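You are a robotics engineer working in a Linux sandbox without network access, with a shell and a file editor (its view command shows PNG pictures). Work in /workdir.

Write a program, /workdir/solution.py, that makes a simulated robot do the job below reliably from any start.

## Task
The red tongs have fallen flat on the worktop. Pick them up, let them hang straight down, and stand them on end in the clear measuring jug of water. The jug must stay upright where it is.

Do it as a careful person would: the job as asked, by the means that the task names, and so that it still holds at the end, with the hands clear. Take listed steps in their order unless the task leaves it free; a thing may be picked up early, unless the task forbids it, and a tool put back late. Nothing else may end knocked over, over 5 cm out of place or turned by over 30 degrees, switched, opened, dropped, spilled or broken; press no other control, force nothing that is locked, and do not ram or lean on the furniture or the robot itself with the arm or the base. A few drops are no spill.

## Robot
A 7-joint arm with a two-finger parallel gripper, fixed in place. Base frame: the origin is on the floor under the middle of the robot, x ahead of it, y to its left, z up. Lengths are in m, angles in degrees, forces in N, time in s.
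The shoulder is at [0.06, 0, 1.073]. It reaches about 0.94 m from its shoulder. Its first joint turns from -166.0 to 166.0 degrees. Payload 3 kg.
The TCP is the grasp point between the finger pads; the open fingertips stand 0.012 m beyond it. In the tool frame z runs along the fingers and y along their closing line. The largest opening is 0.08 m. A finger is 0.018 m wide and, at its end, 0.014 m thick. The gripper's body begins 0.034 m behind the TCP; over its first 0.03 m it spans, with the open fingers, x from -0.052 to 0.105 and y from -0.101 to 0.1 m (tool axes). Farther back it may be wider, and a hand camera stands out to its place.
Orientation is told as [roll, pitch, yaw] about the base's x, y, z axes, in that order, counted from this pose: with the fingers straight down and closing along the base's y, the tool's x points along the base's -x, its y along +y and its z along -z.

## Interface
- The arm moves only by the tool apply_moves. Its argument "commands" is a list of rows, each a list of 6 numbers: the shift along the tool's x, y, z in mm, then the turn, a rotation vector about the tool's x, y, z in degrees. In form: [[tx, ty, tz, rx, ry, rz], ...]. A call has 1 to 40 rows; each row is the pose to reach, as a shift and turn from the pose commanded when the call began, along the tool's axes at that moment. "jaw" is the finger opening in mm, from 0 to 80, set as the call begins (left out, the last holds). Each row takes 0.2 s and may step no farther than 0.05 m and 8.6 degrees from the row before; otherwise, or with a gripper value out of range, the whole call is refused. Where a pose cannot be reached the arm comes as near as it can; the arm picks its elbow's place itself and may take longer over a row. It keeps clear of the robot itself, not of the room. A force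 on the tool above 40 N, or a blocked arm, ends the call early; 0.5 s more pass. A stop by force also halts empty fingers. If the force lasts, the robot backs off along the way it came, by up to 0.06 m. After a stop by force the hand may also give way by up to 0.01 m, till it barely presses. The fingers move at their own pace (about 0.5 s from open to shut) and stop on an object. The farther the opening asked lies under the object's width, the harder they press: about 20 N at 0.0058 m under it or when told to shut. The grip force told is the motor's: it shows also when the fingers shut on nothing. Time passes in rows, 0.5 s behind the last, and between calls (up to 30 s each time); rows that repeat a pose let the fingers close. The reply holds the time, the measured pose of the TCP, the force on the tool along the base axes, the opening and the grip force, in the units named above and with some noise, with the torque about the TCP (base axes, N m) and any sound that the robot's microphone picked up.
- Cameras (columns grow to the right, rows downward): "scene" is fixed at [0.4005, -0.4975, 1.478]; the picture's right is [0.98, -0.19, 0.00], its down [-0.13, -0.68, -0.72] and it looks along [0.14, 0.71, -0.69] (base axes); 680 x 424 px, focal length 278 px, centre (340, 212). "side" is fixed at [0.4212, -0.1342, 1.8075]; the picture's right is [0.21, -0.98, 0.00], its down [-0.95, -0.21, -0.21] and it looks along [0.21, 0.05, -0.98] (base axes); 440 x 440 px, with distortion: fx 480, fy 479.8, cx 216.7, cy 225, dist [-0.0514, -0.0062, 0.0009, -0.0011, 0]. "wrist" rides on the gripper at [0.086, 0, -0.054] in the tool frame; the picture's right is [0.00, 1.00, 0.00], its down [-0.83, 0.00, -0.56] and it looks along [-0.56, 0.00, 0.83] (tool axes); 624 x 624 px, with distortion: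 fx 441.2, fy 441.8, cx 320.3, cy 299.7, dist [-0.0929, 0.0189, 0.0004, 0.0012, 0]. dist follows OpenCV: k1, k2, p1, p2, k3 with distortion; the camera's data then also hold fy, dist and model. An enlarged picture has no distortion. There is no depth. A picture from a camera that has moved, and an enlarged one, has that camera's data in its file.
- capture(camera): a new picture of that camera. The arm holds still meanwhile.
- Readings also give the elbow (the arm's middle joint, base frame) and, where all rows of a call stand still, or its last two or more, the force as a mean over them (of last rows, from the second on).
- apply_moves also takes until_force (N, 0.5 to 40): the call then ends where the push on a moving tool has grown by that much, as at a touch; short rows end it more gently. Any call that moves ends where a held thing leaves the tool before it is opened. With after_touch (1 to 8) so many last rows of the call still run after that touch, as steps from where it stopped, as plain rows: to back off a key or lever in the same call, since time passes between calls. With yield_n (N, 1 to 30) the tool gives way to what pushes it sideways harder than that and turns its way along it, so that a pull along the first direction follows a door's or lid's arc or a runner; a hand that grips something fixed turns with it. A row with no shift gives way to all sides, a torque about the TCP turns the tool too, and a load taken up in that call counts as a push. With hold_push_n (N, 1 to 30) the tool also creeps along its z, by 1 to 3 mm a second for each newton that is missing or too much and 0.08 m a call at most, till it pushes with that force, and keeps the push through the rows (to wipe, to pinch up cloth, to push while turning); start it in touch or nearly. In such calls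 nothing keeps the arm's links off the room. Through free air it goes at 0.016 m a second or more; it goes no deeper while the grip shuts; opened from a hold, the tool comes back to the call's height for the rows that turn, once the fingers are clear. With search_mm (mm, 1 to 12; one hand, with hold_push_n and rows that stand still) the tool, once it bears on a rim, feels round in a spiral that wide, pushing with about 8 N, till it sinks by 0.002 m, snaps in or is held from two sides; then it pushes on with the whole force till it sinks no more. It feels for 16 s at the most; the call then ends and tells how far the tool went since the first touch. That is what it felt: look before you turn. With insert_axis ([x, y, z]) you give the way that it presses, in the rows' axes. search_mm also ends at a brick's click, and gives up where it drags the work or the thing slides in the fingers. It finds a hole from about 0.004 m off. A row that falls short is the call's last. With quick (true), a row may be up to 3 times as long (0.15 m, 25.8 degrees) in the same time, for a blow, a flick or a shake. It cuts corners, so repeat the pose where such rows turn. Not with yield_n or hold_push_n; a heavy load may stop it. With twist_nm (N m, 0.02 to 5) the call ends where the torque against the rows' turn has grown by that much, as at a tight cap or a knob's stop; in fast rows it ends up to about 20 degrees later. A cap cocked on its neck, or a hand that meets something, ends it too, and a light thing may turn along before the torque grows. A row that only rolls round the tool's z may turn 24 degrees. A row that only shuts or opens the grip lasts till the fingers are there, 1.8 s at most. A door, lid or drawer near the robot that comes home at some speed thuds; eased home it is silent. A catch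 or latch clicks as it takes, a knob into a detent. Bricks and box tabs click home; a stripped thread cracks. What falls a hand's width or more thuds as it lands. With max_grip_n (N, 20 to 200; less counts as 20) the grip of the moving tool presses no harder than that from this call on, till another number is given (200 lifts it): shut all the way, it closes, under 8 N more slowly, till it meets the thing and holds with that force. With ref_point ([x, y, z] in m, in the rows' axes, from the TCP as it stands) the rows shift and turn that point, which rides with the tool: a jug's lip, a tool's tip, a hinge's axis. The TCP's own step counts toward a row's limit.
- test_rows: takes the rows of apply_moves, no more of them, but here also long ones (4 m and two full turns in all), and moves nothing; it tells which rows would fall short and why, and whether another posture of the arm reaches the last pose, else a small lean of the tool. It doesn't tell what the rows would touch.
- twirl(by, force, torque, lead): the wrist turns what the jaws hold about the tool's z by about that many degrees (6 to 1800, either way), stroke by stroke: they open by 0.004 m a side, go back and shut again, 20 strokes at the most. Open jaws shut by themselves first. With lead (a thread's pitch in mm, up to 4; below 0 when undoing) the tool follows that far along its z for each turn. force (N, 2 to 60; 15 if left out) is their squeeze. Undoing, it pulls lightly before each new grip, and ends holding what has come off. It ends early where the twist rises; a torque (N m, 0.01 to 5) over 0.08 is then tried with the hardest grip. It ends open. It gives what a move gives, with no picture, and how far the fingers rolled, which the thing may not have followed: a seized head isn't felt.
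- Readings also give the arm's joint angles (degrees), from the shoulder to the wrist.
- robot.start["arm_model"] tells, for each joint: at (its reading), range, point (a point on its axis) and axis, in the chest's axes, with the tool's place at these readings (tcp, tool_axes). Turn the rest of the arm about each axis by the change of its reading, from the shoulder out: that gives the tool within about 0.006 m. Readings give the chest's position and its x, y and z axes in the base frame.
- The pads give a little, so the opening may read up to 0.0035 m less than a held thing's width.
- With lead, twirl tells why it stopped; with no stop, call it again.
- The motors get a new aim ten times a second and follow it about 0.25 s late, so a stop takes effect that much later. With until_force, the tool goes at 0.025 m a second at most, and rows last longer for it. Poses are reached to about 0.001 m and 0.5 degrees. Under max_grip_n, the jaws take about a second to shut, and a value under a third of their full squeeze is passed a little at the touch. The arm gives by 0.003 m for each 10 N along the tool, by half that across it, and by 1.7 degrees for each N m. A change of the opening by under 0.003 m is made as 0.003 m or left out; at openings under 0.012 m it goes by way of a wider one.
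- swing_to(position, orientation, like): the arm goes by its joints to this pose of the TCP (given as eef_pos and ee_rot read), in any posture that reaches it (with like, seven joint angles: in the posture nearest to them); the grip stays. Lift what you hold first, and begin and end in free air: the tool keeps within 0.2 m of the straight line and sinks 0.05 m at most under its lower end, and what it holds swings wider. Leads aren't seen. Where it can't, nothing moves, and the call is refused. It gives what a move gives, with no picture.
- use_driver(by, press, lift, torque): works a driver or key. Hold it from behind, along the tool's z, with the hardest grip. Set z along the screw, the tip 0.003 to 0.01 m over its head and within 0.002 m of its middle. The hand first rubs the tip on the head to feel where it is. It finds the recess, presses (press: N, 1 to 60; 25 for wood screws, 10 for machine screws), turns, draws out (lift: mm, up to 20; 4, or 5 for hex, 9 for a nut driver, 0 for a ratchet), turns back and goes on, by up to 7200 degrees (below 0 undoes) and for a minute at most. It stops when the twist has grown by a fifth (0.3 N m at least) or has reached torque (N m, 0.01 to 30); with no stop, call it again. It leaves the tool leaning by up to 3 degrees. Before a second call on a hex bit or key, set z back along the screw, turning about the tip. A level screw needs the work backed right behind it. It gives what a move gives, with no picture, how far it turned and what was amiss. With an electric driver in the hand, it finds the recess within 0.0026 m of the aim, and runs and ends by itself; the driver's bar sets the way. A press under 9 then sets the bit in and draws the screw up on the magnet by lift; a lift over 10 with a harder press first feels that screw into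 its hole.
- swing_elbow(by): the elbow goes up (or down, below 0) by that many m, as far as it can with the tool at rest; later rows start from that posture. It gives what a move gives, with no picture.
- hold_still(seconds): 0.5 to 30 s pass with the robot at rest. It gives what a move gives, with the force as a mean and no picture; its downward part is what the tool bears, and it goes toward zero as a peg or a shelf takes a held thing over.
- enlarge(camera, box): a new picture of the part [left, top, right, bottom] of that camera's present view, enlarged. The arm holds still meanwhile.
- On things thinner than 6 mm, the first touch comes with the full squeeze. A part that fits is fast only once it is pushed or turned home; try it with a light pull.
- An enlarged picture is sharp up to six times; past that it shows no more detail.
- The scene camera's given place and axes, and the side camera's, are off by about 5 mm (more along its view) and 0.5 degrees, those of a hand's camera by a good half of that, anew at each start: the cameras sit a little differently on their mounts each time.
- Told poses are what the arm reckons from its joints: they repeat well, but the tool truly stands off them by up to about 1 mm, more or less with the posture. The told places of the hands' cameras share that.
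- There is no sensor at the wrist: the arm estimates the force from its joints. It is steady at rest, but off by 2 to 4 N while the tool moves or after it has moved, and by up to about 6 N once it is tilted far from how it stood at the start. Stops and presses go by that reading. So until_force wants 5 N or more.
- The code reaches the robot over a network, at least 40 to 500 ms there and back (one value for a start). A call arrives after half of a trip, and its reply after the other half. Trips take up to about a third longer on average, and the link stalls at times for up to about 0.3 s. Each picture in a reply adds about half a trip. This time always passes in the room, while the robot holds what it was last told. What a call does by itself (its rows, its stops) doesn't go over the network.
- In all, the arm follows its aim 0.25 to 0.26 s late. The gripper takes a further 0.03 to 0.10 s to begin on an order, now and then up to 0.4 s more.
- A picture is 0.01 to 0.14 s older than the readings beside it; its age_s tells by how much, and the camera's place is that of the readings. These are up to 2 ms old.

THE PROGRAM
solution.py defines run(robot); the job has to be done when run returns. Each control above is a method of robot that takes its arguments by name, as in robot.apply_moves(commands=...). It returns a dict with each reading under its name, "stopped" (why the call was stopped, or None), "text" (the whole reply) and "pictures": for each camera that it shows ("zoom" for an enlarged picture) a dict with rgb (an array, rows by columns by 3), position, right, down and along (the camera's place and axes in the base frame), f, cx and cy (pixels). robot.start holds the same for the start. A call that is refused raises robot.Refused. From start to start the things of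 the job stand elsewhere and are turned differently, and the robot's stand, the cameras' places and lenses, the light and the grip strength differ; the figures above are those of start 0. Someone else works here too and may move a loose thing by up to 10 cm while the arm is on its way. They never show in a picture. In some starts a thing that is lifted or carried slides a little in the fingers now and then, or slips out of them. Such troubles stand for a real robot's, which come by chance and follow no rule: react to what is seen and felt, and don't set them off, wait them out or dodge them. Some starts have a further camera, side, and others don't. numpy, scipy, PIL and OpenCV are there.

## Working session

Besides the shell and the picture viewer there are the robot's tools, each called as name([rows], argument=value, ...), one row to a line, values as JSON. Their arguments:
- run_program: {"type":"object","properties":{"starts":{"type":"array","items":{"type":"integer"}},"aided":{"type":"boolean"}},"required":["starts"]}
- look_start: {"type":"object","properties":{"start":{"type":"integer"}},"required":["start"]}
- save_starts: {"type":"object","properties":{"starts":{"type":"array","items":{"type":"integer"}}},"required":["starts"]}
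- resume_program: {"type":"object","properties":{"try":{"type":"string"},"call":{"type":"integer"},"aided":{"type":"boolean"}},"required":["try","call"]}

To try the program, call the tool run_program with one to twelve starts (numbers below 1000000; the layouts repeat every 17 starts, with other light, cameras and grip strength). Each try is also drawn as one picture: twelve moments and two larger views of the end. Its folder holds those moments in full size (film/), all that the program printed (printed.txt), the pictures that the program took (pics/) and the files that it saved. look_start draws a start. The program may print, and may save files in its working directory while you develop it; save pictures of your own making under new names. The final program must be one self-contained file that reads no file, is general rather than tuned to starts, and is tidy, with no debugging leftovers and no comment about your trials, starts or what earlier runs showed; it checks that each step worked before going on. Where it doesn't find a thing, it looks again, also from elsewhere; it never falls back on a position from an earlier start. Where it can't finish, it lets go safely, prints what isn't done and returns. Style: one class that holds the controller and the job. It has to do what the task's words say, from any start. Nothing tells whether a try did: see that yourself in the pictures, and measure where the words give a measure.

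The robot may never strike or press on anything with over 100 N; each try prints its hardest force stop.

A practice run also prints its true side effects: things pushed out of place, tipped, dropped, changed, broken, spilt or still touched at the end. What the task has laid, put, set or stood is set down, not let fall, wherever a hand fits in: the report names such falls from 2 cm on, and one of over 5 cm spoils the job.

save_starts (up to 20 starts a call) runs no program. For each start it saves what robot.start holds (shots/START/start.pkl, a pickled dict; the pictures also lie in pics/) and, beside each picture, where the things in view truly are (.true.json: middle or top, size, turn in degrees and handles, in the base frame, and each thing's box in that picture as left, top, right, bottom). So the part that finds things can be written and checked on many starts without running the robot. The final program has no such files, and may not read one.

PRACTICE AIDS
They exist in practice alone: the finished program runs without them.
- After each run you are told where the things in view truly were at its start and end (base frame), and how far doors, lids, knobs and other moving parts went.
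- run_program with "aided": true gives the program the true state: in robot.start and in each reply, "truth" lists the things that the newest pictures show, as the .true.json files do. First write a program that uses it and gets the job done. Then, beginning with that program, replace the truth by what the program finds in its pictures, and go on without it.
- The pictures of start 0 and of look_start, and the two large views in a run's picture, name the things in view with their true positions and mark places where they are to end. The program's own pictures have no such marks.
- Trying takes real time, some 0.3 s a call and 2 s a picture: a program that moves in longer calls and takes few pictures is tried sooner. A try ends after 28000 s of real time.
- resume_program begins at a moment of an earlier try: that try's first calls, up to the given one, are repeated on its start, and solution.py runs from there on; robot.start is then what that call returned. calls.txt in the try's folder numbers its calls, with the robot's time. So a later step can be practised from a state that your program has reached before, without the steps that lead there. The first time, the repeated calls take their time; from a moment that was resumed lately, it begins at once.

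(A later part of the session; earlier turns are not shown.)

run_program(starts=[200,201,202,203,204,205,206,207,208,209,210,211])

```text
start 200: the program ran to its end; ended at 180 s after 106 calls; force stops 0; side effects: none; picture: runs/035_start200/film.png
truly, at the start (base frame, m): tongs middle [0.635, 0.29, 0.913], turned -46.0 degrees; measuring jug middle [0.652, -0.216, 0.972], turned 103.0 degrees
truly, at the end (base frame, m): tongs middle [0.642, -0.241, 1.039], turned -97.0 degrees; measuring jug middle [0.652, -0.216, 0.972], turned 103.0 degrees
truly, parts that move: kitchen scale tare button slides from 0 (shut) to 2 (open) mm: -0 at the start, -0 to -0 on the way, -0 at the end; right middle cupboard door turns from 0 (shut) to 108 (open) degrees: 0 at the start, 0 to 0 on the way, 0 at the end
Done: the tongs stand in the jug.

start 201: the program ran to its end; ended at 277 s after 165 calls; force stops 0; side effects: none; picture: runs/035_start201/film.png
truly, at the start (base frame, m): tongs middle [0.789, 0.249, 0.915], turned -62.0 degrees; measuring jug top [0.9, -0.147, 0.904], turned 15.0 degrees
truly, at the end (base frame, m): tongs middle [0.897, -0.163, 1.039], turned -104.0 degrees; measuring jug middle [0.914, -0.144, 0.972], turned 16.0 degrees; lid middle [1.14, -0.41, 1.167], turned -70.0 degrees; kitchen scale middle [0.84, -0.47, 0.909], turned -86.0 degrees
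Done: the tongs stand in the jug.

start 202: the program ran to its end; ended at 206 s after 133 calls; force stops 0; side effects: none; picture: runs/035_start202/film.png
truly, at the start (base frame, m): tongs middle [0.704, 0.28, 0.915], turned -86.0 degrees
truly, at the end (base frame, m): tongs middle [0.629, -0.281, 1.039], turned -118.0 degrees; measuring jug middle [0.653, -0.275, 0.972], turned -15.0 degrees
truly, parts that move: kitchen scale tare button slides from 0 (shut) to 2 (open) mm: -0 at the start, -0 to -0 on the way, -0 at the end
Done: the tongs stand in the jug.

start 203: the program ran to its end; ended at 204 s after 113 calls; force stops 0; side effects: none; picture: runs/035_start203/film.png
truly, at the start (base frame, m): tongs middle [0.621, 0.422, 0.915], turned -87.0 degrees
truly, at the end (base frame, m): tongs middle [0.687, 0.123, 1.039], turned -83.0 degrees; measuring jug middle [0.686, 0.149, 0.972], turned 75.0 degrees
truly, parts that move: kitchen scale tare button slides from 0 (shut) to 2 (open) mm: -0 at the start, -0 to -0 on the way, -0 at the end; left middle cupboard door turns from 0 (shut) to 108 (open) degrees: 0 at the start, 0 to 0 on the way, 0 at the end
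Done: the tongs stand in the jug.

start 204: the program ran to its end; ended at 442 s after 235 calls; force stops 0; side effects: none; picture: runs/035_start204/film.png
truly, at the start (base frame, m): tongs middle [0.751, 0.059, 0.915], turned 71.0 degrees; measuring jug middle [0.632, -0.286, 0.972], turned 5.0 degrees
truly, at the end (base frame, m): tongs middle [0.57, -0.284, 1.033], turned -26.0 degrees; measuring jug middle [0.63, -0.286, 0.972], turned 5.0 degrees
truly, parts that move: kitchen scale tare button slides from 0 (shut) to 2 (open) mm: -0 at the start, -0 to -0 on the way, -0 at the end
Done: the tongs stand in the jug.

start 205: the program ran to its end; ended at 262 s after 134 calls; force stops 0; side effects: none; picture: runs/035_start205/film.png
truly, at the start (base frame, m): tongs middle [0.158, 0.72, 0.915], turned -45.0 degrees; stock cube middle [0.335, 0.767, 0.923], turned -45.0 degrees; pepper bowl middle [0.385, 0.727, 0.937], turned -45.0 degrees; red pepper half middle [0.305, 0.821, 0.934], turned -42.0 degrees; paprika bowl middle [0.381, 0.815, 0.937], turned -45.0 degrees; chopping board middle [0.352, 0.848, 0.909], turned -33.0 degrees; spring onion middle [0.257, 0.918, 0.923], turned -117.0 degrees; oil bowl middle [0.467, 0.758, 0.937], turned -45.0 degrees; tomato middle [0.242, 0.92, 0.941]
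truly, at the end (base frame, m): tongs middle [0.611, 0.46, 1.039], turned -49.0 degrees; lid middle [0.849, 0.481, 1.167], turned -25.0 degrees; measuring jug middle [0.624, 0.483, 0.972], turned 26.0 degrees; sunflower oil bottle middle [0.849, 0.481, 1.036], turned -25.0 degrees; kitchen scale middle [0.679, 0.226, 0.909], turned -41.0 degrees; kitchen scale tare button middle [0.664, 0.125, 0.919], slid to -0.0 (shut 0.0, open 0.002)
truly, parts that move: kitchen scale tare button slides from 0 (shut) to 2 (open) mm: -0 at the start, -0 to -0 on the way, -0 at the end; dial turns from 0 (shut) to 355 (open) degrees: 0 at the start, 0 to 0 on the way, 0 at the end
Done: the tongs stand in the jug.

start 206: the program ran to its end; ended at 168 s after 106 calls; force stops 0; side effects: none; picture: runs/035_start206/film.png
truly, at the start (base frame, m): tongs middle [0.642, 0.253, 0.915], turned -45.0 degrees; measuring jug middle [0.685, -0.151, 0.972], turned 154.0 degrees
truly, at the end (base frame, m): tongs middle [0.692, -0.179, 1.039], turned -92.0 degrees; measuring jug middle [0.685, -0.151, 0.972], turned 154.0 degrees
truly, parts that move: kitchen scale tare button slides from 0 (shut) to 2 (open) mm: -0 at the start, -0 to -0 on the way, -0 at the end; right middle cupboard door turns from 0 (shut) to 108 (open) degrees: 0 at the start, 0 to 0 on the way, 0 at the end
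Done: the tongs stand in the jug.

start 207: the program ran to its end; ended at 214 s after 124 calls; force stops 0; side effects: none; picture: runs/035_start207/film.png
truly, at the start (base frame, m): tongs middle [0.757, 0.138, 0.915], turned 91.0 degrees; measuring jug middle [0.698, -0.152, 0.972], turned -125.0 degrees
truly, at the end (base frame, m): tongs middle [0.699, -0.16, 1.039], turned -99.0 degrees; measuring jug middle [0.698, -0.152, 0.972], turned -125.0 degrees
truly, parts that move: kitchen scale tare button slides from 0 (shut) to 2 (open) mm: -0 at the start, -0 to -0 on the way, -0 at the end
Done: the tongs stand in the jug.

start 208: the program ran to its end; ended at 195 s after 126 calls; force stops 0; side effects: none; picture: runs/035_start208/film.png
truly, at the start (base frame, m): tongs middle [0.686, 0.156, 0.915], turned -146.0 degrees; measuring jug top [0.771, -0.166, 0.904], turned -112.0 degrees
truly, at the end (base frame, m): tongs middle [0.764, -0.177, 1.039], turned -88.0 degrees; measuring jug top [0.771, -0.166, 0.904], turned -112.0 degrees; measuring jug middle [0.765, -0.18, 0.972], turned -112.0 degrees
truly, parts that move: kitchen scale tare button slides from 0 (shut) to 2 (open) mm: -0 at the start, -0 to -0 on the way, -0 at the end; right middle cupboard door turns from 0 (shut) to 108 (open) degrees: 0 at the start, 0 to 0 on the way, 0 at the end
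Done: the tongs stand in the jug.

start 209: the program ran to its end; ended at 162 s after 107 calls; force stops 0; side effects: none; picture: runs/035_start209/film.png
truly, at the start (base frame, m): tongs middle [0.023, 0.67, 0.915], turned -33.0 degrees; kitchen scale tare button middle [0.593, 0.196, 0.919], slid to -0.0 (shut 0.0, open 0.002); kitchen scale middle [0.608, 0.297, 0.909], turned -41.0 degrees; dial middle [0.764, 0.085, 0.948], turned to 0.0 degrees (shut 0.0, open 355.0); kitchen timer middle [0.764, 0.085, 0.917], turned -45.0 degrees; measuring jug middle [0.493, 0.547, 0.972], turned 175.0 degrees
truly, at the end (base frame, m): tongs middle [0.52, 0.54, 1.039], turned -40.0 degrees; lid middle [0.778, 0.552, 1.167], turned -25.0 degrees; measuring jug middle [0.493, 0.547, 0.972], turned 176.0 degrees; kitchen scale middle [0.608, 0.297, 0.909], turned -41.0 degrees; sunflower oil bottle middle [0.778, 0.552, 1.036], turned -25.0 degrees; air fryer temperature dial middle [0.914, 0.384, 1.13], turned to 0.0 degrees (shut 0.0, open 270.0); kitchen scale tare button middle [0.593, 0.196, 0.919], slid to -0.0 (shut 0.0, open 0.002)
truly, parts that move: kitchen scale tare button slides from 0 (shut) to 2 (open) mm: -0 at the start, -0 to -0 on the way, -0 at the end; dial turns from 0 (shut) to 355 (open) degrees: 0 at the start, 0 to 0 on the way, 0 at the end; air fryer temperature dial turns from 0 (shut) to 270 (open) degrees: 0 at the start, 0 to 0 on the way, 0 at the end; air fryer timer dial turns from 0 (shut) to 270 (open) degrees: 0 at the start, 0 to 0 on the way, 0 at the end
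Done: the tongs stand in the jug.

start 210: the program ran to its end; ended at 186 s after 108 calls; force stops 0; side effects: none; picture: runs/035_start210/film.png
truly, at the start (base frame, m): tongs middle [0.726, 0.074, 0.915], turned -156.0 degrees; measuring jug top [0.745, -0.235, 0.904], turned -162.0 degrees
truly, at the end (base frame, m): tongs middle [0.739, -0.249, 1.039], turned -96.0 degrees; measuring jug middle [0.731, -0.24, 0.972], turned -162.0 degrees
truly, parts that move: kitchen scale tare button slides from 0 (shut) to 2 (open) mm: -0 at the start, -0 to -0 on the way, -0 at the end
Done: the tongs stand in the jug.

start 211: the program ran to its end; ended at 207 s after 108 calls; force stops 0; side effects: none; picture: runs/035_start211/film.png
truly, at the start (base frame, m): tongs middle [0.725, 0.27, 0.915], turned -89.0 degrees; measuring jug middle [0.747, -0.288, 0.972], turned -124.0 degrees
truly, at the end (base frame, m): tongs middle [0.739, -0.285, 1.039], turned -92.0 degrees; measuring jug middle [0.747, -0.288, 0.972], turned -124.0 degrees
truly, parts that move: kitchen scale tare button slides from 0 (shut) to 2 (open) mm: -0 at the start, -0 to -0 on the way, -0 at the end
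Done: the tongs stand in the jug.
```

```bash
cd /workdir; python sm.py 035; grep -v '^ *fit\|jug?' runs/035_start204/log.txt | cut -c1-230
```

```text
200 surveyT shift#47 raiseT#76 standT#93 | hang ['0.5'] tl None seen 0
201 surveyT !!STOP51(left) shift#51 shift#80 !!STOP105(left) raiseF#105 raiseT#135 standT#152 | hang ['0.2'] tl None seen 0
202 surveyT reach_dF#45 shift#45 shift#73 raiseT#102 standT#120 | hang ['0.2'] tl None seen 0
203 surveyT shift#54 raiseT#83 standT#100 | hang ['0.1'] tl None seen 0
204 surveyT reach_dF#38 shift#38 shift#65 !!STOP90(left) raiseF#90 !!STOP116(left) raiseF#116 raiseT#146 !!STOP148(left) bring_nF#148 standF#148 shift#176 raiseT#205 standT#222 | hang ['0.3'] tl None seen 25
205 surveyT !!STOP46(left) shift#46 shift#75 raiseT#104 standT#121 | hang ['0.2'] tl None seen 0
206 surveyT shift#47 raiseT#76 standT#93 | hang ['0.2'] tl None seen 1
207 surveyT reach_dF#38 shift#38 shift#65 raiseT#94 standT#111 | hang ['0.2'] tl None seen 0
208 surveyT shift#49 reach_dF#67 raiseF#67 raiseT#96 standT#113 | hang ['0.1'] tl None seen 0
209 surveyT shift#48 raiseT#77 standT#94 | hang ['0.2'] tl None seen 0
210 surveyT shift#49 raiseT#78 standT#95 | hang ['0.1'] tl None seen 0
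211 surveyT shift#49 raiseT#78 standT#95 | hang ['0.1'] tl None seen 0
  find_tongs True h[0.7243 -0.0655 0.9155] e1[0.32 0.95 0.01] e3z1.00 yaw71.4 #29 t49 o80.0 g0 p[0.682 -0.054 1.288] q[-22 107 -4 -178]
survey True top0.9002214883846811 jug[ 0.61816847 -0.28668466  0.90022149] #29 t49 o80.0 g0 p[0.682 -0.054 1.288] q[-22 107 -4 -178]
  plan_shift  along0.08 tz-1.00 to[0.766 -0.072 0.915] spin20 lift0.04 #29 t49 o80.0 g0 p[0.682 -0.054 1.288] q[-22 107 -4 -178]
    tongs_stayed True h[0.7245 -0.0672 0.9154] e1[0.32 0.95 0.01] e3z1.00 yaw71.2 #35 t64 o62.1 g0 p[0.750 0.011 1.077] q[-1 78 2 -72]
    tongs_stayed False h[0.7245 -0.0672 0.9154] e1[0.32 0.95 0.01] e3z1.00 yaw71.2 #38 t71 o62.1 g0 p[0.751 0.009 0.972] q[-0 87 2 -72]
  reach_down False  #38 t71 o62.1 g0 p[0.751 0.009 0.972] q[-0 87 2 -72]
shift_tongs None  #38 t71 o62.1 g0 p[0.751 0.009 0.972] q[-0 87 2 -72]
back_off None  #39 t74 o62.1 g0 p[0.755 0.006 1.042] q[0 80 2 -72]
find_tongs True h[0.6499 0.0290 0.9165] e1[0.68 0.74 -0.00] e3z1.00 yaw47.4 #47 t86 o62.1 g0 p[0.670 0.138 1.288] q[-6 107 -2 -179]
  plan_shift  along0.08 tz-1.00 to[0.804 0.022 0.915] spin80 lift0.04 #47 t86 o62.1 g0 p[0.670 0.138 1.288] q[-6 107 -2 -179]
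    tongs_stayed True h[0.6500 0.0268 0.9165] e1[0.68 0.74 -0.00] e3z1.00 yaw47.3 #53 t101 o62.1 g0 p[0.703 0.089 1.077] q[1 94 -0 -39]
    tongs_stayed True h[0.6499 0.0270 0.9165] e1[0.68 0.74 -0.00] e3z1.00 yaw47.3 #56 t108 o62.1 g0 p[0.704 0.087 0.972] q[1 102 -0 -39]
    tongs_stayed True h[0.6496 0.0271 0.9165] e1[0.68 0.74 -0.00] e3z1.00 yaw47.3 #59 t113 o62.1 g0 p[0.703 0.087 0.917] q[1 104 -1 -39]
  reach_down True  #60 t115 o62.1 g0 p[0.703 0.087 0.917] q[1 104 -0 -39]
shift_tongs None  #65 t127 o62.7 g0 p[0.754 0.087 0.917] q[13 90 -10 -115]
back_off None  #66 t129 o62.7 g0 p[0.754 0.087 0.987] q[14 86 -8 -116]
find_tongs True h[0.8061 0.0268 0.9139] e1[-0.64 0.77 0.01] e3z1.00 yaw129.6 #74 t142 o62.7 g0 p[0.629 0.195 1.287] q[-4 112 -2 -179]
    tongs_stayed True h[0.8064 0.0263 0.9139] e1[-0.64 0.77 0.01] e3z1.00 yaw129.5 #80 t154 o55.7 g0 p[0.794 0.042 1.085] q[0 63 -0 -126]
    tongs_stayed True h[0.8055 0.0267 0.9139] e1[-0.63 0.77 0.01] e3z1.00 yaw129.4 #83 t161 o55.7 g0 p[0.796 0.041 0.980] q[1 74 -1 -126]
    tongs_stayed True h[0.8048 0.0270 0.9140] e1[-0.63 0.77 0.01] e3z1.00 yaw129.2 #86 t166 o55.7 g0 p[0.795 0.042 0.926] q[1 78 -1 -126]
  reach_down True  #87 t168 o55.7 g0 p[0.794 0.042 0.924] q[1 78 -1 -125]
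  pinch #89 t172 o19.2 g14 p[0.794 0.042 0.925] q[1 78 -1 -125]
  !!STOP 90 apply_moves stopped in row 8: the held thing left the tool; the commanded pose is now the measured one [0.777 0.062 1.029] F [-0.2 -0.6 1.5] o 0.0179 None
raise_tongs False  #90 t174 o17.9 g0 p[0.777 0.062 1.029] q[2 77 -2 -123]
back_off None  #92 t178 o55.7 g0 p[0.777 0.062 1.099] q[3 68 -2 -123]
find_tongs True h[0.8090 0.0240 0.9144] e1[-0.62 0.78 0.01] e3z1.00 yaw128.7 #100 t189 o55.7 g0 p[0.625 0.196 1.288] q[-5 112 -2 -179]
    tongs_stayed True h[0.8093 0.0233 0.9144] e1[-0.62 0.78 0.01] e3z1.00 yaw128.5 #106 t200 o55.7 g0 p[0.797 0.039 1.086] q[1 62 -0 -126]
    tongs_stayed True h[0.8087 0.0231 0.9145] e1[-0.62 0.78 0.01] e3z1.00 yaw128.5 #109 t208 o55.7 g0 p[0.797 0.039 0.981] q[1 74 -1 -125]
    tongs_stayed True h[0.8080 0.0236 0.9145] e1[-0.62 0.78 0.01] e3z1.00 yaw128.3 #112 t213 o55.7 g0 p[0.797 0.038 0.926] q[1 77 -1 -125]
  reach_down True  #113 t214 o55.7 g0 p[0.797 0.038 0.926] q[1 77 -1 -125]
  pinch #115 t218 o19.2 g13 p[0.796 0.039 0.926] q[1 77 -1 -125]
  !!STOP 116 apply_moves stopped in row 5: the held thing left the tool; the commanded pose is now the measured one [0.791 0.044 0.982] F [0.8 -0.6 0.6] o 0.0179 None
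raise_tongs False  #116 t220 o17.9 g0 p[0.791 0.044 0.982] q[2 76 -1 -124]
back_off None  #118 t224 o56.0 g0 p[0.791 0.044 1.052] q[2 70 -2 -124]
find_tongs True h[0.8098 0.0244 0.9140] e1[-0.62 0.78 0.01] e3z1.00 yaw128.6 #126 t235 o56.0 g0 p[0.631 0.196 1.287] q[-6 111 -3 -178]
    tongs_stayed True h[0.8100 0.0241 0.9140] e1[-0.62 0.78 0.01] e3z1.00 yaw128.4 #132 t247 o56.0 g0 p[0.798 0.040 1.085] q[2 61 -1 -125]
    tongs_stayed True h[0.8093 0.0242 0.9140] e1[-0.62 0.78 0.01] e3z1.00 yaw128.3 #135 t254 o56.0 g0 p[0.798 0.040 0.980] q[2 73 -1 -125]
    tongs_stayed True h[0.8086 0.0246 0.9140] e1[-0.62 0.79 0.01] e3z1.00 yaw128.2 #138 t260 o56.0 g0 p[0.797 0.039 0.924] q[2 76 -2 -125]
  reach_down True  #139 t261 o56.0 g0 p[0.797 0.040 0.924] q[2 77 -2 -124]
  pinch #141 t265 o19.5 g13 p[0.797 0.040 0.924] q[2 77 -2 -124]
  measure_grip True a62.3 s16.3 off-2.3 y0.4 side-0.5 tips[0.657 0.221 0.909] tilt27.7 #146 t274 o15.7 g35 p[0.726 0.129 1.123] q[6 80 -2 -116]
raise_tongs True  #146 t274 o15.7 g35 p[0.726 0.129 1.123] q[6 80 -2 -116]
    !!STOP 148 apply_moves stopped in row 9: the held thing left the tool; the commanded pose is now the measured one [0.752 0.030 1.144] F [-0.2 -0.2 2.1] o 0.0 None
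  bring_near False  #148 t278 o0.0 g25 p[0.752 0.030 1.144] q[2 72 -1 -142]
stand_in_jug False  #148 t278 o0.0 g25 p[0.752 0.030 1.144] q[2 72 -1 -142]
back_off None  #149 t280 o0.0 g24 p[0.751 0.029 1.215] q[3 56 -1 -142]
find_tongs True h[0.8928 -0.0425 0.9160] e1[-0.83 0.56 0.00] e3z1.00 yaw145.7 #158 t294 o56.3 g0 p[0.617 0.140 1.287] q[-6 116 -3 -178]
  plan_shift  along0.11 tz-1.00 to[0.826 -0.083 0.915] spin-30 lift0.04 #158 t294 o56.3 g0 p[0.617 0.140 1.287] q[-6 116 -3 -178]
    tongs_stayed True h[0.8942 -0.0444 0.9160] e1[-0.82 0.57 0.00] e3z1.00 yaw145.4 #164 t309 o68.2 g0 p[0.802 0.019 1.076] q[1 60 -2 -143]
    tongs_stayed True h[0.8939 -0.0447 0.9160] e1[-0.82 0.57 0.00] e3z1.00 yaw145.4 #167 t316 o68.2 g0 p[0.804 0.018 0.971] q[2 71 -2 -143]
    tongs_stayed True h[0.8947 -0.0453 0.9160] e1[-0.82 0.57 0.00] e3z1.00 yaw145.3 #170 t322 o68.2 g0 p[0.804 0.018 0.916] q[2 74 -3 -143]
  reach_down True  #171 t324 o68.2 g0 p[0.804 0.017 0.916] q[2 73 -2 -142]
shift_tongs None  #176 t336 o68.8 g0 p[0.778 0.016 0.917] q[-4 84 3 -116]
back_off None  #177 t338 o68.8 g0 p[0.779 0.016 0.987] q[-3 81 2 -116]
find_tongs True h[0.8246 -0.0791 0.9134] e1[-0.43 0.90 0.02] e3z1.00 yaw115.5 #185 t349 o68.8 g0 p[0.683 0.121 1.287] q[2 105 0 -180]
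    tongs_stayed True h[0.8251 -0.0792 0.9134] e1[-0.43 0.90 0.02] e3z1.00 yaw115.3 #191 t361 o55.7 g0 p[0.813 -0.062 1.085] q[2 51 -2 -120]
    tongs_stayed True h[0.8244 -0.0789 0.9134] e1[-0.43 0.90 0.02] e3z1.00 yaw115.2 #194 t368 o55.7 g0 p[0.817 -0.062 0.980] q[3 64 -2 -119]
    tongs_stayed True h[0.8239 -0.0781 0.9135] e1[-0.42 0.91 0.02] e3z1.00 yaw115.1 #197 t373 o55.7 g0 p[0.816 -0.062 0.925] q[3 68 -2 -119]
  reach_down True  #198 t375 o55.7 g0 p[0.816 -0.062 0.925] q[3 68 -2 -119]
  pinch #200 t379 o19.5 g10 p[0.815 -0.061 0.925] q[3 68 -2 -118]
  measure_grip True a61.9 s16.4 off-1.5 y0.3 side-0.6 tips[0.721 0.148 0.909] tilt28.1 #205 t388 o15.7 g35 p[0.768 0.042 1.123] q[6 68 -3 -110]
raise_tongs True  #205 t388 o15.7 g35 p[0.768 0.042 1.123] q[6 68 -3 -110]
    measure_grip True a62.0 s16.9 off-1.4 y0.9 side-0.7 tips[0.665 -0.027 0.930] tilt28.0 #209 t395 o15.7 g35 p[0.773 -0.067 1.145] q[11 61 -6 -164]
  bring_near True  #209 t395 o15.7 g35 p[0.773 -0.067 1.145] q[11 61 -6 -164]
    measure_grip True a62.1 s16.9 off-1.9 y0.5 side-0.4 tips[0.772 -0.068 0.930] tilt0.3 #212 t399 o15.4 g35 p[0.775 -0.067 1.173] q[12 95 -8 -171]
  hang_straight True  #212 t399 o15.4 g35 p[0.775 -0.067 1.173] q[12 95 -8 -171]
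  carry_to True  #213 t404 o15.4 g35 p[0.620 -0.287 1.318] q[1 95 -3 -175]
    measure_grip True a61.9 s16.9 off-1.6 y0.5 side-0.4 tips[0.618 -0.286 1.075] tilt0.2 #215 t406 o15.4 g35 p[0.620 -0.287 1.318] q[1 95 -3 -175]
  over_jug True [0.618 -0.287 0.900] #215 t406 o15.4 g35 p[0.620 -0.287 1.318] q[1 95 -3 -175]
      measure_grip True a61.9 s16.8 off-1.5 y0.5 side-0.4 tips[0.618 -0.287 1.020] tilt0.0 #218 t411 o15.4 g35 p[0.620 -0.287 1.264] q[1 104 -3 -174]
    over_jug True [0.618 -0.287 0.900] #218 t411 o15.4 g35 p[0.620 -0.287 1.264] q[1 104 -3 -174]
    measure_grip True a61.3 s16.9 off-1.4 y0.2 side-0.5 tips[0.605 -0.279 0.924] tilt0.4 #221 t418 o15.7 g35 p[0.605 -0.279 1.168] q[0 120 -4 -172]
    !!STOP 222 apply_moves stopped in row 12: the force on the tool changed by as much as was asked; the commanded po [0.605 -0.279 1.152] F [1.7 -0.5 3.6] o 0.0157 5
  lower_into_jug True  #222 t422 o15.7 g35 p[0.605 -0.279 1.152] q[0 122 -5 -172]
stand_in_jug True  #222 t422 o15.7 g35 p[0.605 -0.279 1.152] q[0 122 -5 -172]
let_go None  #226 t429 o30.7 g0 p[0.605 -0.279 1.152] q[0 123 -5 -172]
back_off None  #228 t433 o55.7 g0 p[0.576 -0.261 1.213] q[-0 122 -4 -172]
find_tongs True h[0.5301 -0.2483 1.1494] e1[0.38 -0.19 -0.90] e3z0.42 yaw-25.8 #235 t441 o55.7 g0 p[0.489 -0.312 1.287] q[-5 124 -3 -178]
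```

View /workdir/runs/035_start204/film.png

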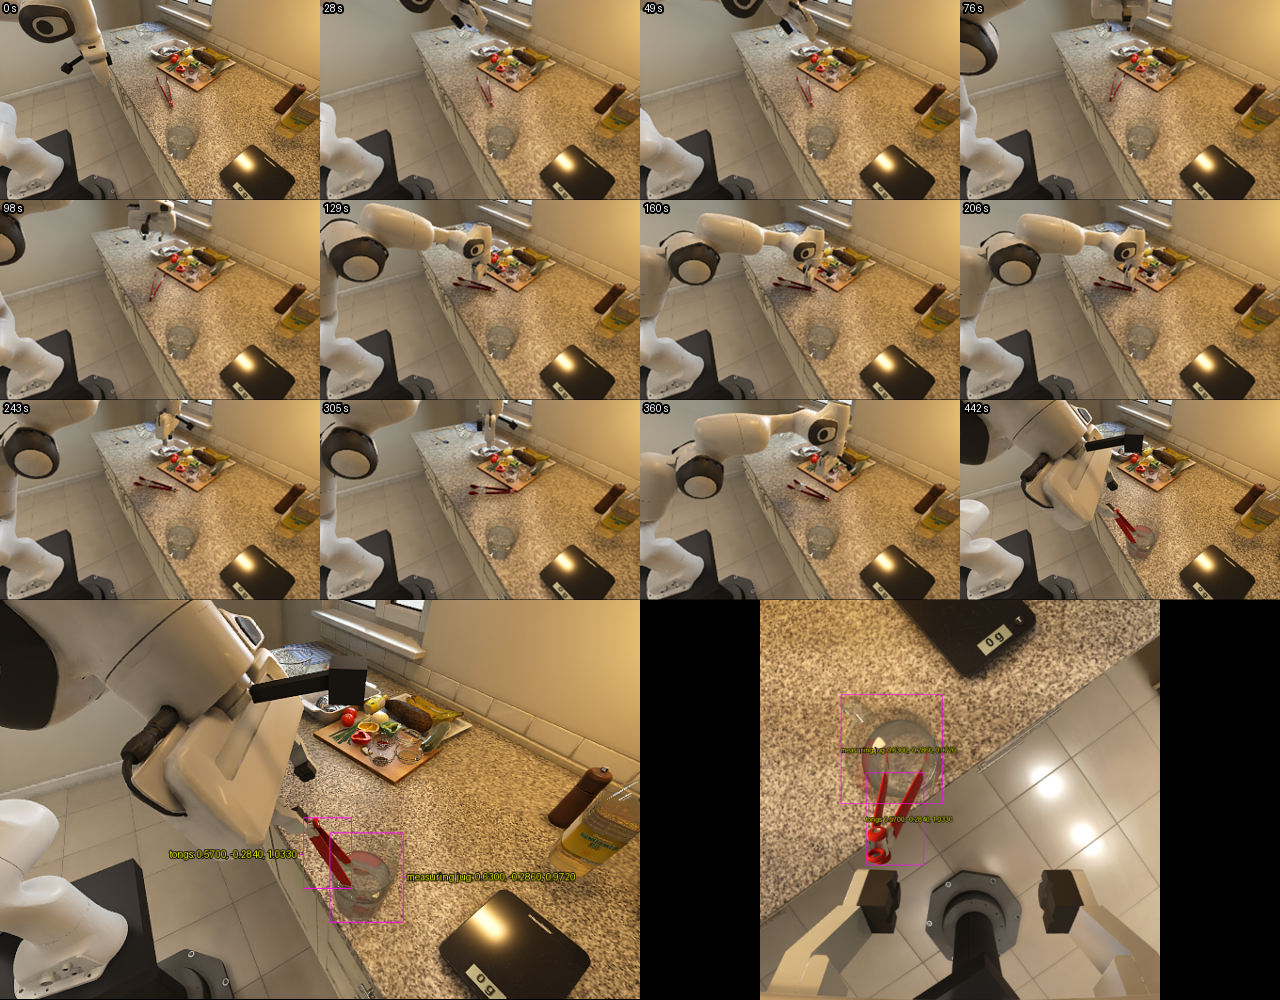

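run_program(starts=[212,213,214,215,216,217,218,219,220,221,222,223])

```text
start 212: the program ran to its end; ended at 176 s after 111 calls; force stops 0; side effects: none; picture: runs/036_start212/film.png
truly, at the start (base frame, m): tongs middle [0.717, 0.23, 0.915], turned -177.0 degrees
truly, at the end (base frame, m): tongs middle [0.872, -0.276, 1.039], turned -100.0 degrees; measuring jug middle [0.891, -0.254, 0.972], turned 83.0 degrees; kitchen scale middle [0.84, -0.52, 0.909], turned -86.0 degrees; lid middle [1.14, -0.46, 1.167], turned -70.0 degrees; kitchen scale tare button middle [0.758, -0.581, 0.919], slid to -0.0 (shut 0.0, open 0.002)
truly, parts that move: kitchen scale tare button slides from 0 (shut) to 2 (open) mm: -0 at the start, -0 to -0 on the way, -0 at the end
Done: the tongs stand in the jug.

start 213: the program ran to its end; ended at 169 s after 107 calls; force stops 0; side effects: none; picture: runs/036_start213/film.png
truly, at the start (base frame, m): tongs middle [0.796, 0.29, 0.915], turned -75.0 degrees
truly, at the end (base frame, m): tongs middle [0.778, -0.137, 1.039], turned -122.0 degrees; measuring jug middle [0.776, -0.133, 0.972], turned -79.0 degrees
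truly, parts that move: kitchen scale tare button slides from 0 (shut) to 2 (open) mm: -0 at the start, -0 to -0 on the way, -0 at the end
Done: the tongs stand in the jug.

start 214: the program ran to its end; ended at 202 s after 126 calls; force stops 0; side effects: none; picture: runs/036_start214/film.png
truly, at the start (base frame, m): tongs middle [0.269, 0.476, 0.915], turned -80.0 degrees; measuring jug top [0.602, 0.462, 0.904], turned -127.0 degrees; stock cube middle [0.335, 0.696, 0.923], turned -45.0 degrees; red pepper half middle [0.304, 0.751, 0.934], turned -42.0 degrees; tomato middle [0.242, 0.849, 0.941]; pepper bowl middle [0.385, 0.657, 0.937], turned -45.0 degrees; spring onion middle [0.257, 0.848, 0.923], turned -117.0 degrees; spring onion middle [0.276, 0.834, 0.922], turned -114.0 degrees; spring onion middle [0.295, 0.832, 0.922], turned -107.0 degrees; yellow pepper half middle [0.324, 0.818, 0.933], turned -117.0 degrees; paprika bowl middle [0.381, 0.745, 0.937], turned -45.0 degrees
truly, at the end (base frame, m): tongs middle [0.575, 0.428, 1.034], turned 36.0 degrees; measuring jug middle [0.59, 0.448, 0.972], turned -126.0 degrees; sunflower oil bottle middle [0.848, 0.41, 1.036], turned -25.0 degrees; kitchen scale middle [0.679, 0.156, 0.909], turned -41.0 degrees
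truly, parts that move: kitchen scale tare button slides from 0 (shut) to 2 (open) mm: -0 at the start, -0 to -0 on the way, -0 at the end; dial turns from 0 (shut) to 355 (open) degrees: 0 at the start, 0 to 0 on the way, 0 at the end
Done: the tongs stand in the jug.

start 215: the program ran to its end; ended at 449 s after 287 calls; force stops 0; side effects: none; picture: runs/036_start215/film.png
truly, at the start (base frame, m): tongs middle [0.665, 0.122, 0.915], turned 135.0 degrees; measuring jug middle [0.62, -0.183, 0.972], turned 42.0 degrees; kitchen scale tare button middle [0.658, -0.481, 0.919], slid to -0.0 (shut 0.0, open 0.002)
truly, at the end (base frame, m): tongs middle [0.616, -0.18, 1.039], turned 83.0 degrees; measuring jug middle [0.62, -0.183, 0.972], turned 42.0 degrees
truly, parts that move: kitchen scale tare button slides from 0 (shut) to 2 (open) mm: -0 at the start, -0 to -0 on the way, -0 at the end; right middle cupboard door turns from 0 (shut) to 108 (open) degrees: 0 at the start, 0 to 0 on the way, 0 at the end
Done: the tongs stand in the jug.

start 216: the program ran to its end; ended at 197 s after 113 calls; force stops 0; side effects: none; picture: runs/036_start216/film.png
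truly, at the start (base frame, m): tongs middle [0.663, 0.109, 0.915], turned 117.0 degrees; measuring jug top [0.813, -0.202, 0.904], turned -141.0 degrees
truly, at the end (base frame, m): tongs middle [0.818, -0.216, 1.039], turned -93.0 degrees; measuring jug top [0.813, -0.203, 0.904], turned -141.0 degrees; measuring jug middle [0.801, -0.212, 0.972], turned -141.0 degrees; kitchen scale tare button middle [0.758, -0.481, 0.919], slid to -0.0 (shut 0.0, open 0.002); kitchen scale middle [0.84, -0.42, 0.909], turned -86.0 degrees
truly, parts that move: kitchen scale tare button slides from 0 (shut) to 2 (open) mm: -0 at the start, -0 to -0 on the way, -0 at the end; right middle cupboard door turns from 0 (shut) to 108 (open) degrees: 0 at the start, 0 to 0 on the way, 0 at the end; top pan unit pan drawer slides from 0 (shut) to 475 (open) mm: 0 at the start, 0 to 0 on the way, 0 at the end
Done: the tongs stand in the jug.

start 217: the program ran to its end; ended at 185 s after 106 calls; force stops 0; side effects: none; picture: runs/036_start217/film.png
truly, at the start (base frame, m): tongs middle [0.635, 0.29, 0.913], turned -46.0 degrees; measuring jug middle [0.652, -0.216, 0.972], turned 103.0 degrees
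truly, at the end (base frame, m): tongs middle [0.655, -0.246, 1.039], turned -106.0 degrees; measuring jug middle [0.651, -0.217, 0.972], turned 104.0 degrees
truly, parts that move: kitchen scale tare button slides from 0 (shut) to 2 (open) mm: -0 at the start, -0 to -0 on the way, -0 at the end; right middle cupboard door turns from 0 (shut) to 108 (open) degrees: 0 at the start, 0 to 0 on the way, 0 at the end
Done: the tongs stand in the jug.

start 218: the program ran to its end; ended at 202 s after 130 calls; force stops 0; side effects: none; picture: runs/036_start218/film.png
truly, at the start (base frame, m): tongs middle [0.789, 0.249, 0.915], turned -62.0 degrees
truly, at the end (base frame, m): tongs middle [0.891, -0.16, 1.039], turned -100.0 degrees; measuring jug middle [0.914, -0.143, 0.972], turned 16.0 degrees; lid middle [1.14, -0.41, 1.167], turned -70.0 degrees; kitchen scale middle [0.84, -0.47, 0.909], turned -86.0 degrees
truly, parts that move: right middle cupboard door turns from 0 (shut) to 108 (open) degrees: 0 at the start, 0 to 0 on the way, 0 at the end
Done: the tongs stand in the jug.

start 219: the program ran to its end; ended at 186 s after 114 calls; force stops 0; side effects: none; picture: runs/036_start219/film.png
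truly, at the start (base frame, m): tongs middle [0.704, 0.28, 0.915], turned -86.0 degrees
truly, at the end (base frame, m): tongs middle [0.633, -0.282, 1.039], turned -123.0 degrees; measuring jug middle [0.653, -0.275, 0.972], turned -15.0 degrees
truly, parts that move: kitchen scale tare button slides from 0 (shut) to 2 (open) mm: -0 at the start, -0 to -0 on the way, -0 at the end
Done: the tongs stand in the jug.

start 220: the program ran to its end; ended at 201 s after 113 calls; force stops 0; side effects: none; picture: runs/036_start220/film.png
truly, at the start (base frame, m): tongs middle [0.621, 0.422, 0.915], turned -87.0 degrees; measuring jug middle [0.686, 0.149, 0.972], turned 75.0 degrees
truly, at the end (base frame, m): tongs middle [0.681, 0.122, 1.039], turned -70.0 degrees; measuring jug middle [0.686, 0.149, 0.972], turned 75.0 degrees
truly, parts that move: kitchen scale tare button slides from 0 (shut) to 2 (open) mm: -0 at the start, -0 to -0 on the way, -0 at the end; left middle cupboard door turns from 0 (shut) to 108 (open) degrees: 0 at the start, 0 to 0 on the way, 0 at the end
Done: the tongs stand in the jug.

start 221: the program ran to its end; ended at 423 s after 241 calls; force stops 0; side effects: none; picture: runs/036_start221/film.png
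truly, at the start (base frame, m): tongs middle [0.751, 0.059, 0.915], turned 71.0 degrees; measuring jug top [0.617, -0.287, 0.904], turned 5.0 degrees
truly, at the end (base frame, m): tongs middle [0.626, -0.276, 1.039], turned 73.0 degrees; measuring jug middle [0.632, -0.286, 0.972], turned 5.0 degrees
truly, parts that move: kitchen scale tare button slides from 0 (shut) to 2 (open) mm: -0 at the start, -0 to -0 on the way, -0 at the end; right middle cupboard door turns from 0 (shut) to 108 (open) degrees: 0 at the start, 0 to 0 on the way, 0 at the end
Done: the tongs stand in the jug.

start 222: the program ran to its end; ended at 182 s after 110 calls; force stops 0; side effects: none; picture: runs/036_start222/film.png
truly, at the start (base frame, m): tongs middle [0.158, 0.72, 0.915], turned -45.0 degrees; measuring jug top [0.611, 0.477, 0.904], turned 26.0 degrees
truly, at the end (base frame, m): tongs middle [0.619, 0.468, 1.039], turned -46.0 degrees; measuring jug middle [0.624, 0.483, 0.972], turned 26.0 degrees; sunflower oil bottle middle [0.849, 0.481, 1.036], turned -25.0 degrees; kitchen scale middle [0.679, 0.226, 0.909], turned -41.0 degrees; kitchen scale tare button middle [0.664, 0.125, 0.919], slid to -0.0 (shut 0.0, open 0.002)
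truly, parts that move: kitchen scale tare button slides from 0 (shut) to 2 (open) mm: -0 at the start, -0 to -0 on the way, -0 at the end; dial turns from 0 (shut) to 355 (open) degrees: 0 at the start, 0 to 0 on the way, 0 at the end
Done: the tongs stand in the jug.

start 223: the program ran to its end; ended at 250 s after 124 calls; force stops 0; side effects: none; picture: runs/036_start223/film.png
truly, at the start (base frame, m): tongs middle [0.642, 0.253, 0.915], turned -45.0 degrees; measuring jug middle [0.685, -0.151, 0.972], turned 154.0 degrees
truly, at the end (base frame, m): tongs middle [0.695, -0.171, 1.039], turned -95.0 degrees; measuring jug middle [0.685, -0.151, 0.972], turned 154.0 degrees
truly, parts that move: kitchen scale tare button slides from 0 (shut) to 2 (open) mm: -0 at the start, -0 to -0 on the way, -0 at the end; right middle cupboard door turns from 0 (shut) to 108 (open) degrees: 0 at the start, 0 to 0 on the way, 0 at the end
Done: the tongs stand in the jug.
```

```bash
cd /workdir; python sm.py 036
```

```text
212 surveyT shift#52 raiseT#81 standT#98 | hang ['0.2'] tl None seen 0
213 surveyT shift#48 raiseT#77 standT#94 | hang ['0.2'] tl None seen 0
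214 surveyT reach_dF#39 shift#39 shift#67 raiseT#96 standT#113 | hang ['0.4'] tl None seen 22
215 surveyT !!STOP49(left) raiseF#49 raiseT#79 !!STOP80(left) bring_nF#80 standF#80 raiseT#110 !!STOP118(left) carry_tF#118 standF#118 shift#145 !!STOP169(left) raiseF#169 raiseT#199 !!STOP201(left) bring_nF#201 standF#201 !!STOP227(left) raiseF#227 raiseT#257 standT#274 | hang ['0.2', '0.2'] tl None seen 0
216 surveyT shift#53 raiseT#83 standT#100 | hang ['0.1'] tl None seen 0
217 surveyT shift#47 raiseT#76 standT#93 | hang ['0.2'] tl None seen 0
218 surveyT reach_dF#43 shift#43 shift#71 raiseT#100 standT#117 | hang ['0.3'] tl None seen 0
219 surveyT shift#55 raiseT#84 standT#101 | hang ['0.1'] tl None seen 0
220 surveyT shift#54 raiseT#83 standT#100 | hang ['0.5'] tl None seen 0
221 surveyT shift#48 raiseT#77 !!STOP85(left) carry_tF#85 standF#85 !!STOP111(left) shift#111 toppl#129 shift#156 !!STOP181(left) raiseF#181 raiseT#211 standT#228 | hang ['0.0', '0.0'] tl None seen 0
222 surveyT shift#50 raiseT#80 standT#97 | hang ['0.2'] tl None seen 0
223 surveyT reach_dF#37 shift#37 shift#65 raiseT#94 standT#111 | hang ['0.1'] tl None seen 0
```

run_program(starts=[224,225,226,227,228,229,230,231,232,233,234,235])

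```text
start 224: the program ran to its end; ended at 169 s after 106 calls; force stops 0; side effects: none; picture: runs/037_start224/film.png
truly, at the start (base frame, m): tongs middle [0.757, 0.138, 0.915], turned 91.0 degrees; measuring jug top [0.706, -0.14, 0.904], turned -125.0 degrees
truly, at the end (base frame, m): tongs middle [0.696, -0.159, 1.039], turned -85.0 degrees; measuring jug middle [0.698, -0.152, 0.972], turned -125.0 degrees
truly, parts that move: kitchen scale tare button slides from 0 (shut) to 2 (open) mm: -0 at the start, -0 to -0 on the way, -0 at the end
Done: the tongs stand in the jug.

start 225: the program ran to its end; ended at 179 s after 107 calls; force stops 0; side effects: none; picture: runs/037_start225/film.png
truly, at the start (base frame, m): tongs middle [0.686, 0.157, 0.915], turned -146.0 degrees; measuring jug middle [0.765, -0.18, 0.972], turned -112.0 degrees
truly, at the end (base frame, m): tongs middle [0.77, -0.178, 1.039], turned -91.0 degrees; measuring jug middle [0.765, -0.18, 0.972], turned -112.0 degrees
truly, parts that move: kitchen scale tare button slides from 0 (shut) to 2 (open) mm: -0 at the start, -0 to -0 on the way, -0 at the end
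Done: the tongs stand in the jug.

start 226: the program ran to its end; ended at 201 s after 109 calls; force stops 0; side effects: none; picture: runs/037_start226/film.png
truly, at the start (base frame, m): tongs middle [0.023, 0.67, 0.915], turned -33.0 degrees
truly, at the end (base frame, m): tongs middle [0.517, 0.534, 1.039], turned -29.0 degrees; measuring jug middle [0.493, 0.547, 0.972], turned 175.0 degrees; kitchen scale middle [0.608, 0.297, 0.909], turned -41.0 degrees; sunflower oil bottle middle [0.778, 0.552, 1.036], turned -25.0 degrees; kitchen scale tare button middle [0.593, 0.196, 0.919], slid to -0.0 (shut 0.0, open 0.002)
truly, parts that move: kitchen scale tare button slides from 0 (shut) to 2 (open) mm: -0 at the start, -0 to -0 on the way, -0 at the end; dial turns from 0 (shut) to 355 (open) degrees: 0 at the start, 0 to 0 on the way, 0 at the end
Done: the tongs stand in the jug.

start 227: the program ran to its end; ended at 253 s after 166 calls; force stops 0; side effects: none; picture: runs/037_start227/film.png
truly, at the start (base frame, m): tongs middle [0.726, 0.074, 0.915], turned -156.0 degrees; measuring jug middle [0.731, -0.24, 0.972], turned -162.0 degrees
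truly, at the end (base frame, m): tongs middle [0.743, -0.25, 1.039], turned -108.0 degrees; measuring jug middle [0.731, -0.24, 0.972], turned -162.0 degrees
truly, parts that move: right middle cupboard door turns from 0 (shut) to 108 (open) degrees: 0 at the start, 0 to 0 on the way, 0 at the end; kitchen scale tare button slides from 0 (shut) to 2 (open) mm: -0 at the start, -0 to -0 on the way, -0 at the end
Done: the tongs stand in the jug.

start 228: the program ran to its end; ended at 250 s after 125 calls; force stops 0; side effects: none; picture: runs/037_start228/film.png
truly, at the start (base frame, m): tongs middle [0.725, 0.27, 0.915], turned -89.0 degrees; measuring jug middle [0.747, -0.288, 0.972], turned -124.0 degrees
truly, at the end (base frame, m): tongs middle [0.74, -0.287, 1.039], turned -94.0 degrees; measuring jug middle [0.747, -0.289, 0.972], turned -124.0 degrees
truly, parts that move: kitchen scale tare button slides from 0 (shut) to 2 (open) mm: -0 at the start, -0 to -0 on the way, -0 at the end
Done: the tongs stand in the jug.

start 229: the program ran to its end; ended at 194 s after 123 calls; force stops 0; side effects: none; picture: runs/037_start229/film.png
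truly, at the start (base frame, m): tongs middle [0.717, 0.23, 0.915], turned -177.0 degrees
truly, at the end (base frame, m): tongs middle [0.881, -0.279, 1.039], turned -99.0 degrees; measuring jug middle [0.891, -0.254, 0.972], turned 84.0 degrees; kitchen scale middle [0.84, -0.52, 0.909], turned -86.0 degrees; lid middle [1.14, -0.46, 1.167], turned -70.0 degrees; kitchen scale tare button middle [0.758, -0.581, 0.919], slid to -0.0 (shut 0.0, open 0.002)
truly, parts that move: kitchen scale tare button slides from 0 (shut) to 2 (open) mm: -0 at the start, -0 to -0 on the way, -0 at the end
Done: the tongs stand in the jug.

start 230: the program ran to its end; ended at 425 s after 238 calls; force stops 0; side effects: none; picture: runs/037_start230/film.png
truly, at the start (base frame, m): tongs middle [0.796, 0.29, 0.915], turned -75.0 degrees; measuring jug middle [0.776, -0.133, 0.972], turned -80.0 degrees
truly, at the end (base frame, m): tongs middle [0.757, -0.13, 1.039], turned -123.0 degrees; measuring jug middle [0.776, -0.133, 0.972], turned -80.0 degrees
truly, parts that move: kitchen scale tare button slides from 0 (shut) to 2 (open) mm: -0 at the start, -0 to -0 on the way, -0 at the end
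Done: the tongs stand in the jug.

start 231: the program ran to its end; ended at 256 s after 134 calls; force stops 0; side effects: none; picture: runs/037_start231/film.png
truly, at the start (base frame, m): tongs middle [0.269, 0.476, 0.915], turned -80.0 degrees; measuring jug top [0.602, 0.462, 0.904], turned -127.0 degrees
truly, at the end (base frame, m): tongs middle [0.613, 0.452, 1.039], turned -45.0 degrees; lid middle [0.848, 0.41, 1.167], turned -25.0 degrees; measuring jug middle [0.593, 0.45, 0.972], turned -127.0 degrees; sunflower oil bottle middle [0.848, 0.41, 1.036], turned -25.0 degrees; kitchen scale middle [0.679, 0.156, 0.909], turned -41.0 degrees; air fryer temperature dial middle [0.985, 0.243, 1.13], turned to 0.0 degrees (shut 0.0, open 270.0)
truly, parts that move: kitchen scale tare button slides from 0 (shut) to 2 (open) mm: -0 at the start, -0 to -0 on the way, -0 at the end; air fryer temperature dial turns from 0 (shut) to 270 (open) degrees: 0 at the start, 0 to 0 on the way, 0 at the end; air fryer timer dial turns from 0 (shut) to 270 (open) degrees: 0 at the start, 0 to 0 on the way, 0 at the end; dial turns from 0 (shut) to 355 (open) degrees: 0 at the start, 0 to 0 on the way, 0 at the end
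Done: the tongs stand in the jug.

start 232: the program ran to its end; ended at 217 s after 131 calls; force stops 0; side effects: none; picture: runs/037_start232/film.png
truly, at the start (base frame, m): tongs middle [0.665, 0.122, 0.915], turned 135.0 degrees; measuring jug middle [0.62, -0.183, 0.972], turned 42.0 degrees
truly, at the end (base frame, m): tongs middle [0.606, -0.207, 1.039], turned -121.0 degrees; measuring jug middle [0.62, -0.183, 0.972], turned 43.0 degrees
truly, parts that move: kitchen scale tare button slides from 0 (shut) to 2 (open) mm: -0 at the start, -0 to -0 on the way, -0 at the end; right middle cupboard door turns from 0 (shut) to 108 (open) degrees: 0 at the start, 0 to 0 on the way, 0 at the end
Done: the tongs stand in the jug.

start 233: the program ran to its end; ended at 144 s after 98 calls; force stops 0; side effects: none; picture: runs/037_start233/film.png
truly, at the start (base frame, m): tongs middle [0.663, 0.109, 0.915], turned 117.0 degrees
truly, at the end (base frame, m): tongs middle [0.798, -0.212, 1.039], turned -84.0 degrees; measuring jug middle [0.802, -0.211, 0.972], turned -141.0 degrees; kitchen scale tare button middle [0.758, -0.481, 0.919], slid to -0.0 (shut 0.0, open 0.002); kitchen scale middle [0.84, -0.42, 0.909], turned -86.0 degrees
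truly, parts that move: kitchen scale tare button slides from 0 (shut) to 2 (open) mm: -0 at the start, -0 to -0 on the way, -0 at the end
Done: the tongs stand in the jug.

start 234: the program ran to its end; ended at 169 s after 106 calls; force stops 0; side effects: none; picture: runs/037_start234/film.png
truly, at the start (base frame, m): tongs middle [0.635, 0.29, 0.913], turned -46.0 degrees; measuring jug middle [0.652, -0.216, 0.972], turned 103.0 degrees
truly, at the end (base frame, m): tongs middle [0.654, -0.239, 1.039], turned -103.0 degrees; measuring jug middle [0.651, -0.216, 0.972], turned 104.0 degrees
truly, parts that move: kitchen scale tare button slides from 0 (shut) to 2 (open) mm: -0 at the start, -0 to -0 on the way, -0 at the end; right middle cupboard door turns from 0 (shut) to 108 (open) degrees: 0 at the start, 0 to 0 on the way, 0 at the end
Done: the tongs stand in the jug.

start 235: the program ran to its end; ended at 185 s after 112 calls; force stops 0; side effects: none; picture: runs/037_start235/film.png
truly, at the start (base frame, m): tongs middle [0.789, 0.249, 0.915], turned -62.0 degrees
truly, at the end (base frame, m): tongs middle [0.9, -0.158, 1.039], turned -103.0 degrees; measuring jug middle [0.915, -0.142, 0.972], turned 16.0 degrees; lid middle [1.14, -0.41, 1.167], turned -70.0 degrees; kitchen scale middle [0.84, -0.47, 0.909], turned -86.0 degrees
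Done: the tongs stand in the jug.
```

```bash
cd /workdir; python sm.py 037
```

```text
224 surveyT shift#47 raiseT#76 standT#93 | hang ['0.1'] tl None seen 0
225 surveyT shift#48 raiseT#77 standT#94 | hang ['0.2'] tl None seen 0
226 surveyT shift#50 raiseT#79 standT#96 | hang ['0.2'] tl None seen 0
227 surveyT shift#47 raiseT#76 !!STOP78(left) bring_nF#78 standF#78 shift#107 raiseT#136 standT#153 | hang ['0.0'] tl None seen 1
228 surveyT reach_dF#38 shift#38 shift#66 raiseT#95 standT#112 | hang ['0.2'] tl None seen 0
229 surveyT reach_dF#38 shift#38 shift#64 raiseT#93 standT#110 | hang ['0.3'] tl None seen 0
230 surveyT shift#48 !!STOP73(left) raiseF#73 lay_d#74 !!STOP100(left) raiseF#100 !!STOP126(left) raiseF#126 !!STOP152(left) raiseF#152 !!STOP178(left) raiseF#178 !!STOP203(left) raiseT#208 standT#225 | hang ['0.1'] tl None seen 0
231 surveyT shift#49 !!STOP74(left) raiseF#74 raiseT#104 standT#121 | hang ['0.3'] tl None seen 0
232 surveyT reach_dF#45 raiseF#45 shift#72 raiseT#101 standT#118 | hang ['0.2'] tl None seen 0
233 surveyT reach_dF#39 shift#39 raiseT#68 standT#85 | hang ['0.3'] tl None seen 0
234 surveyT shift#47 raiseT#76 standT#93 | hang ['0.1'] tl None seen 1
235 surveyT shift#53 raiseT#82 standT#99 | hang ['0.1'] tl None seen 0
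```

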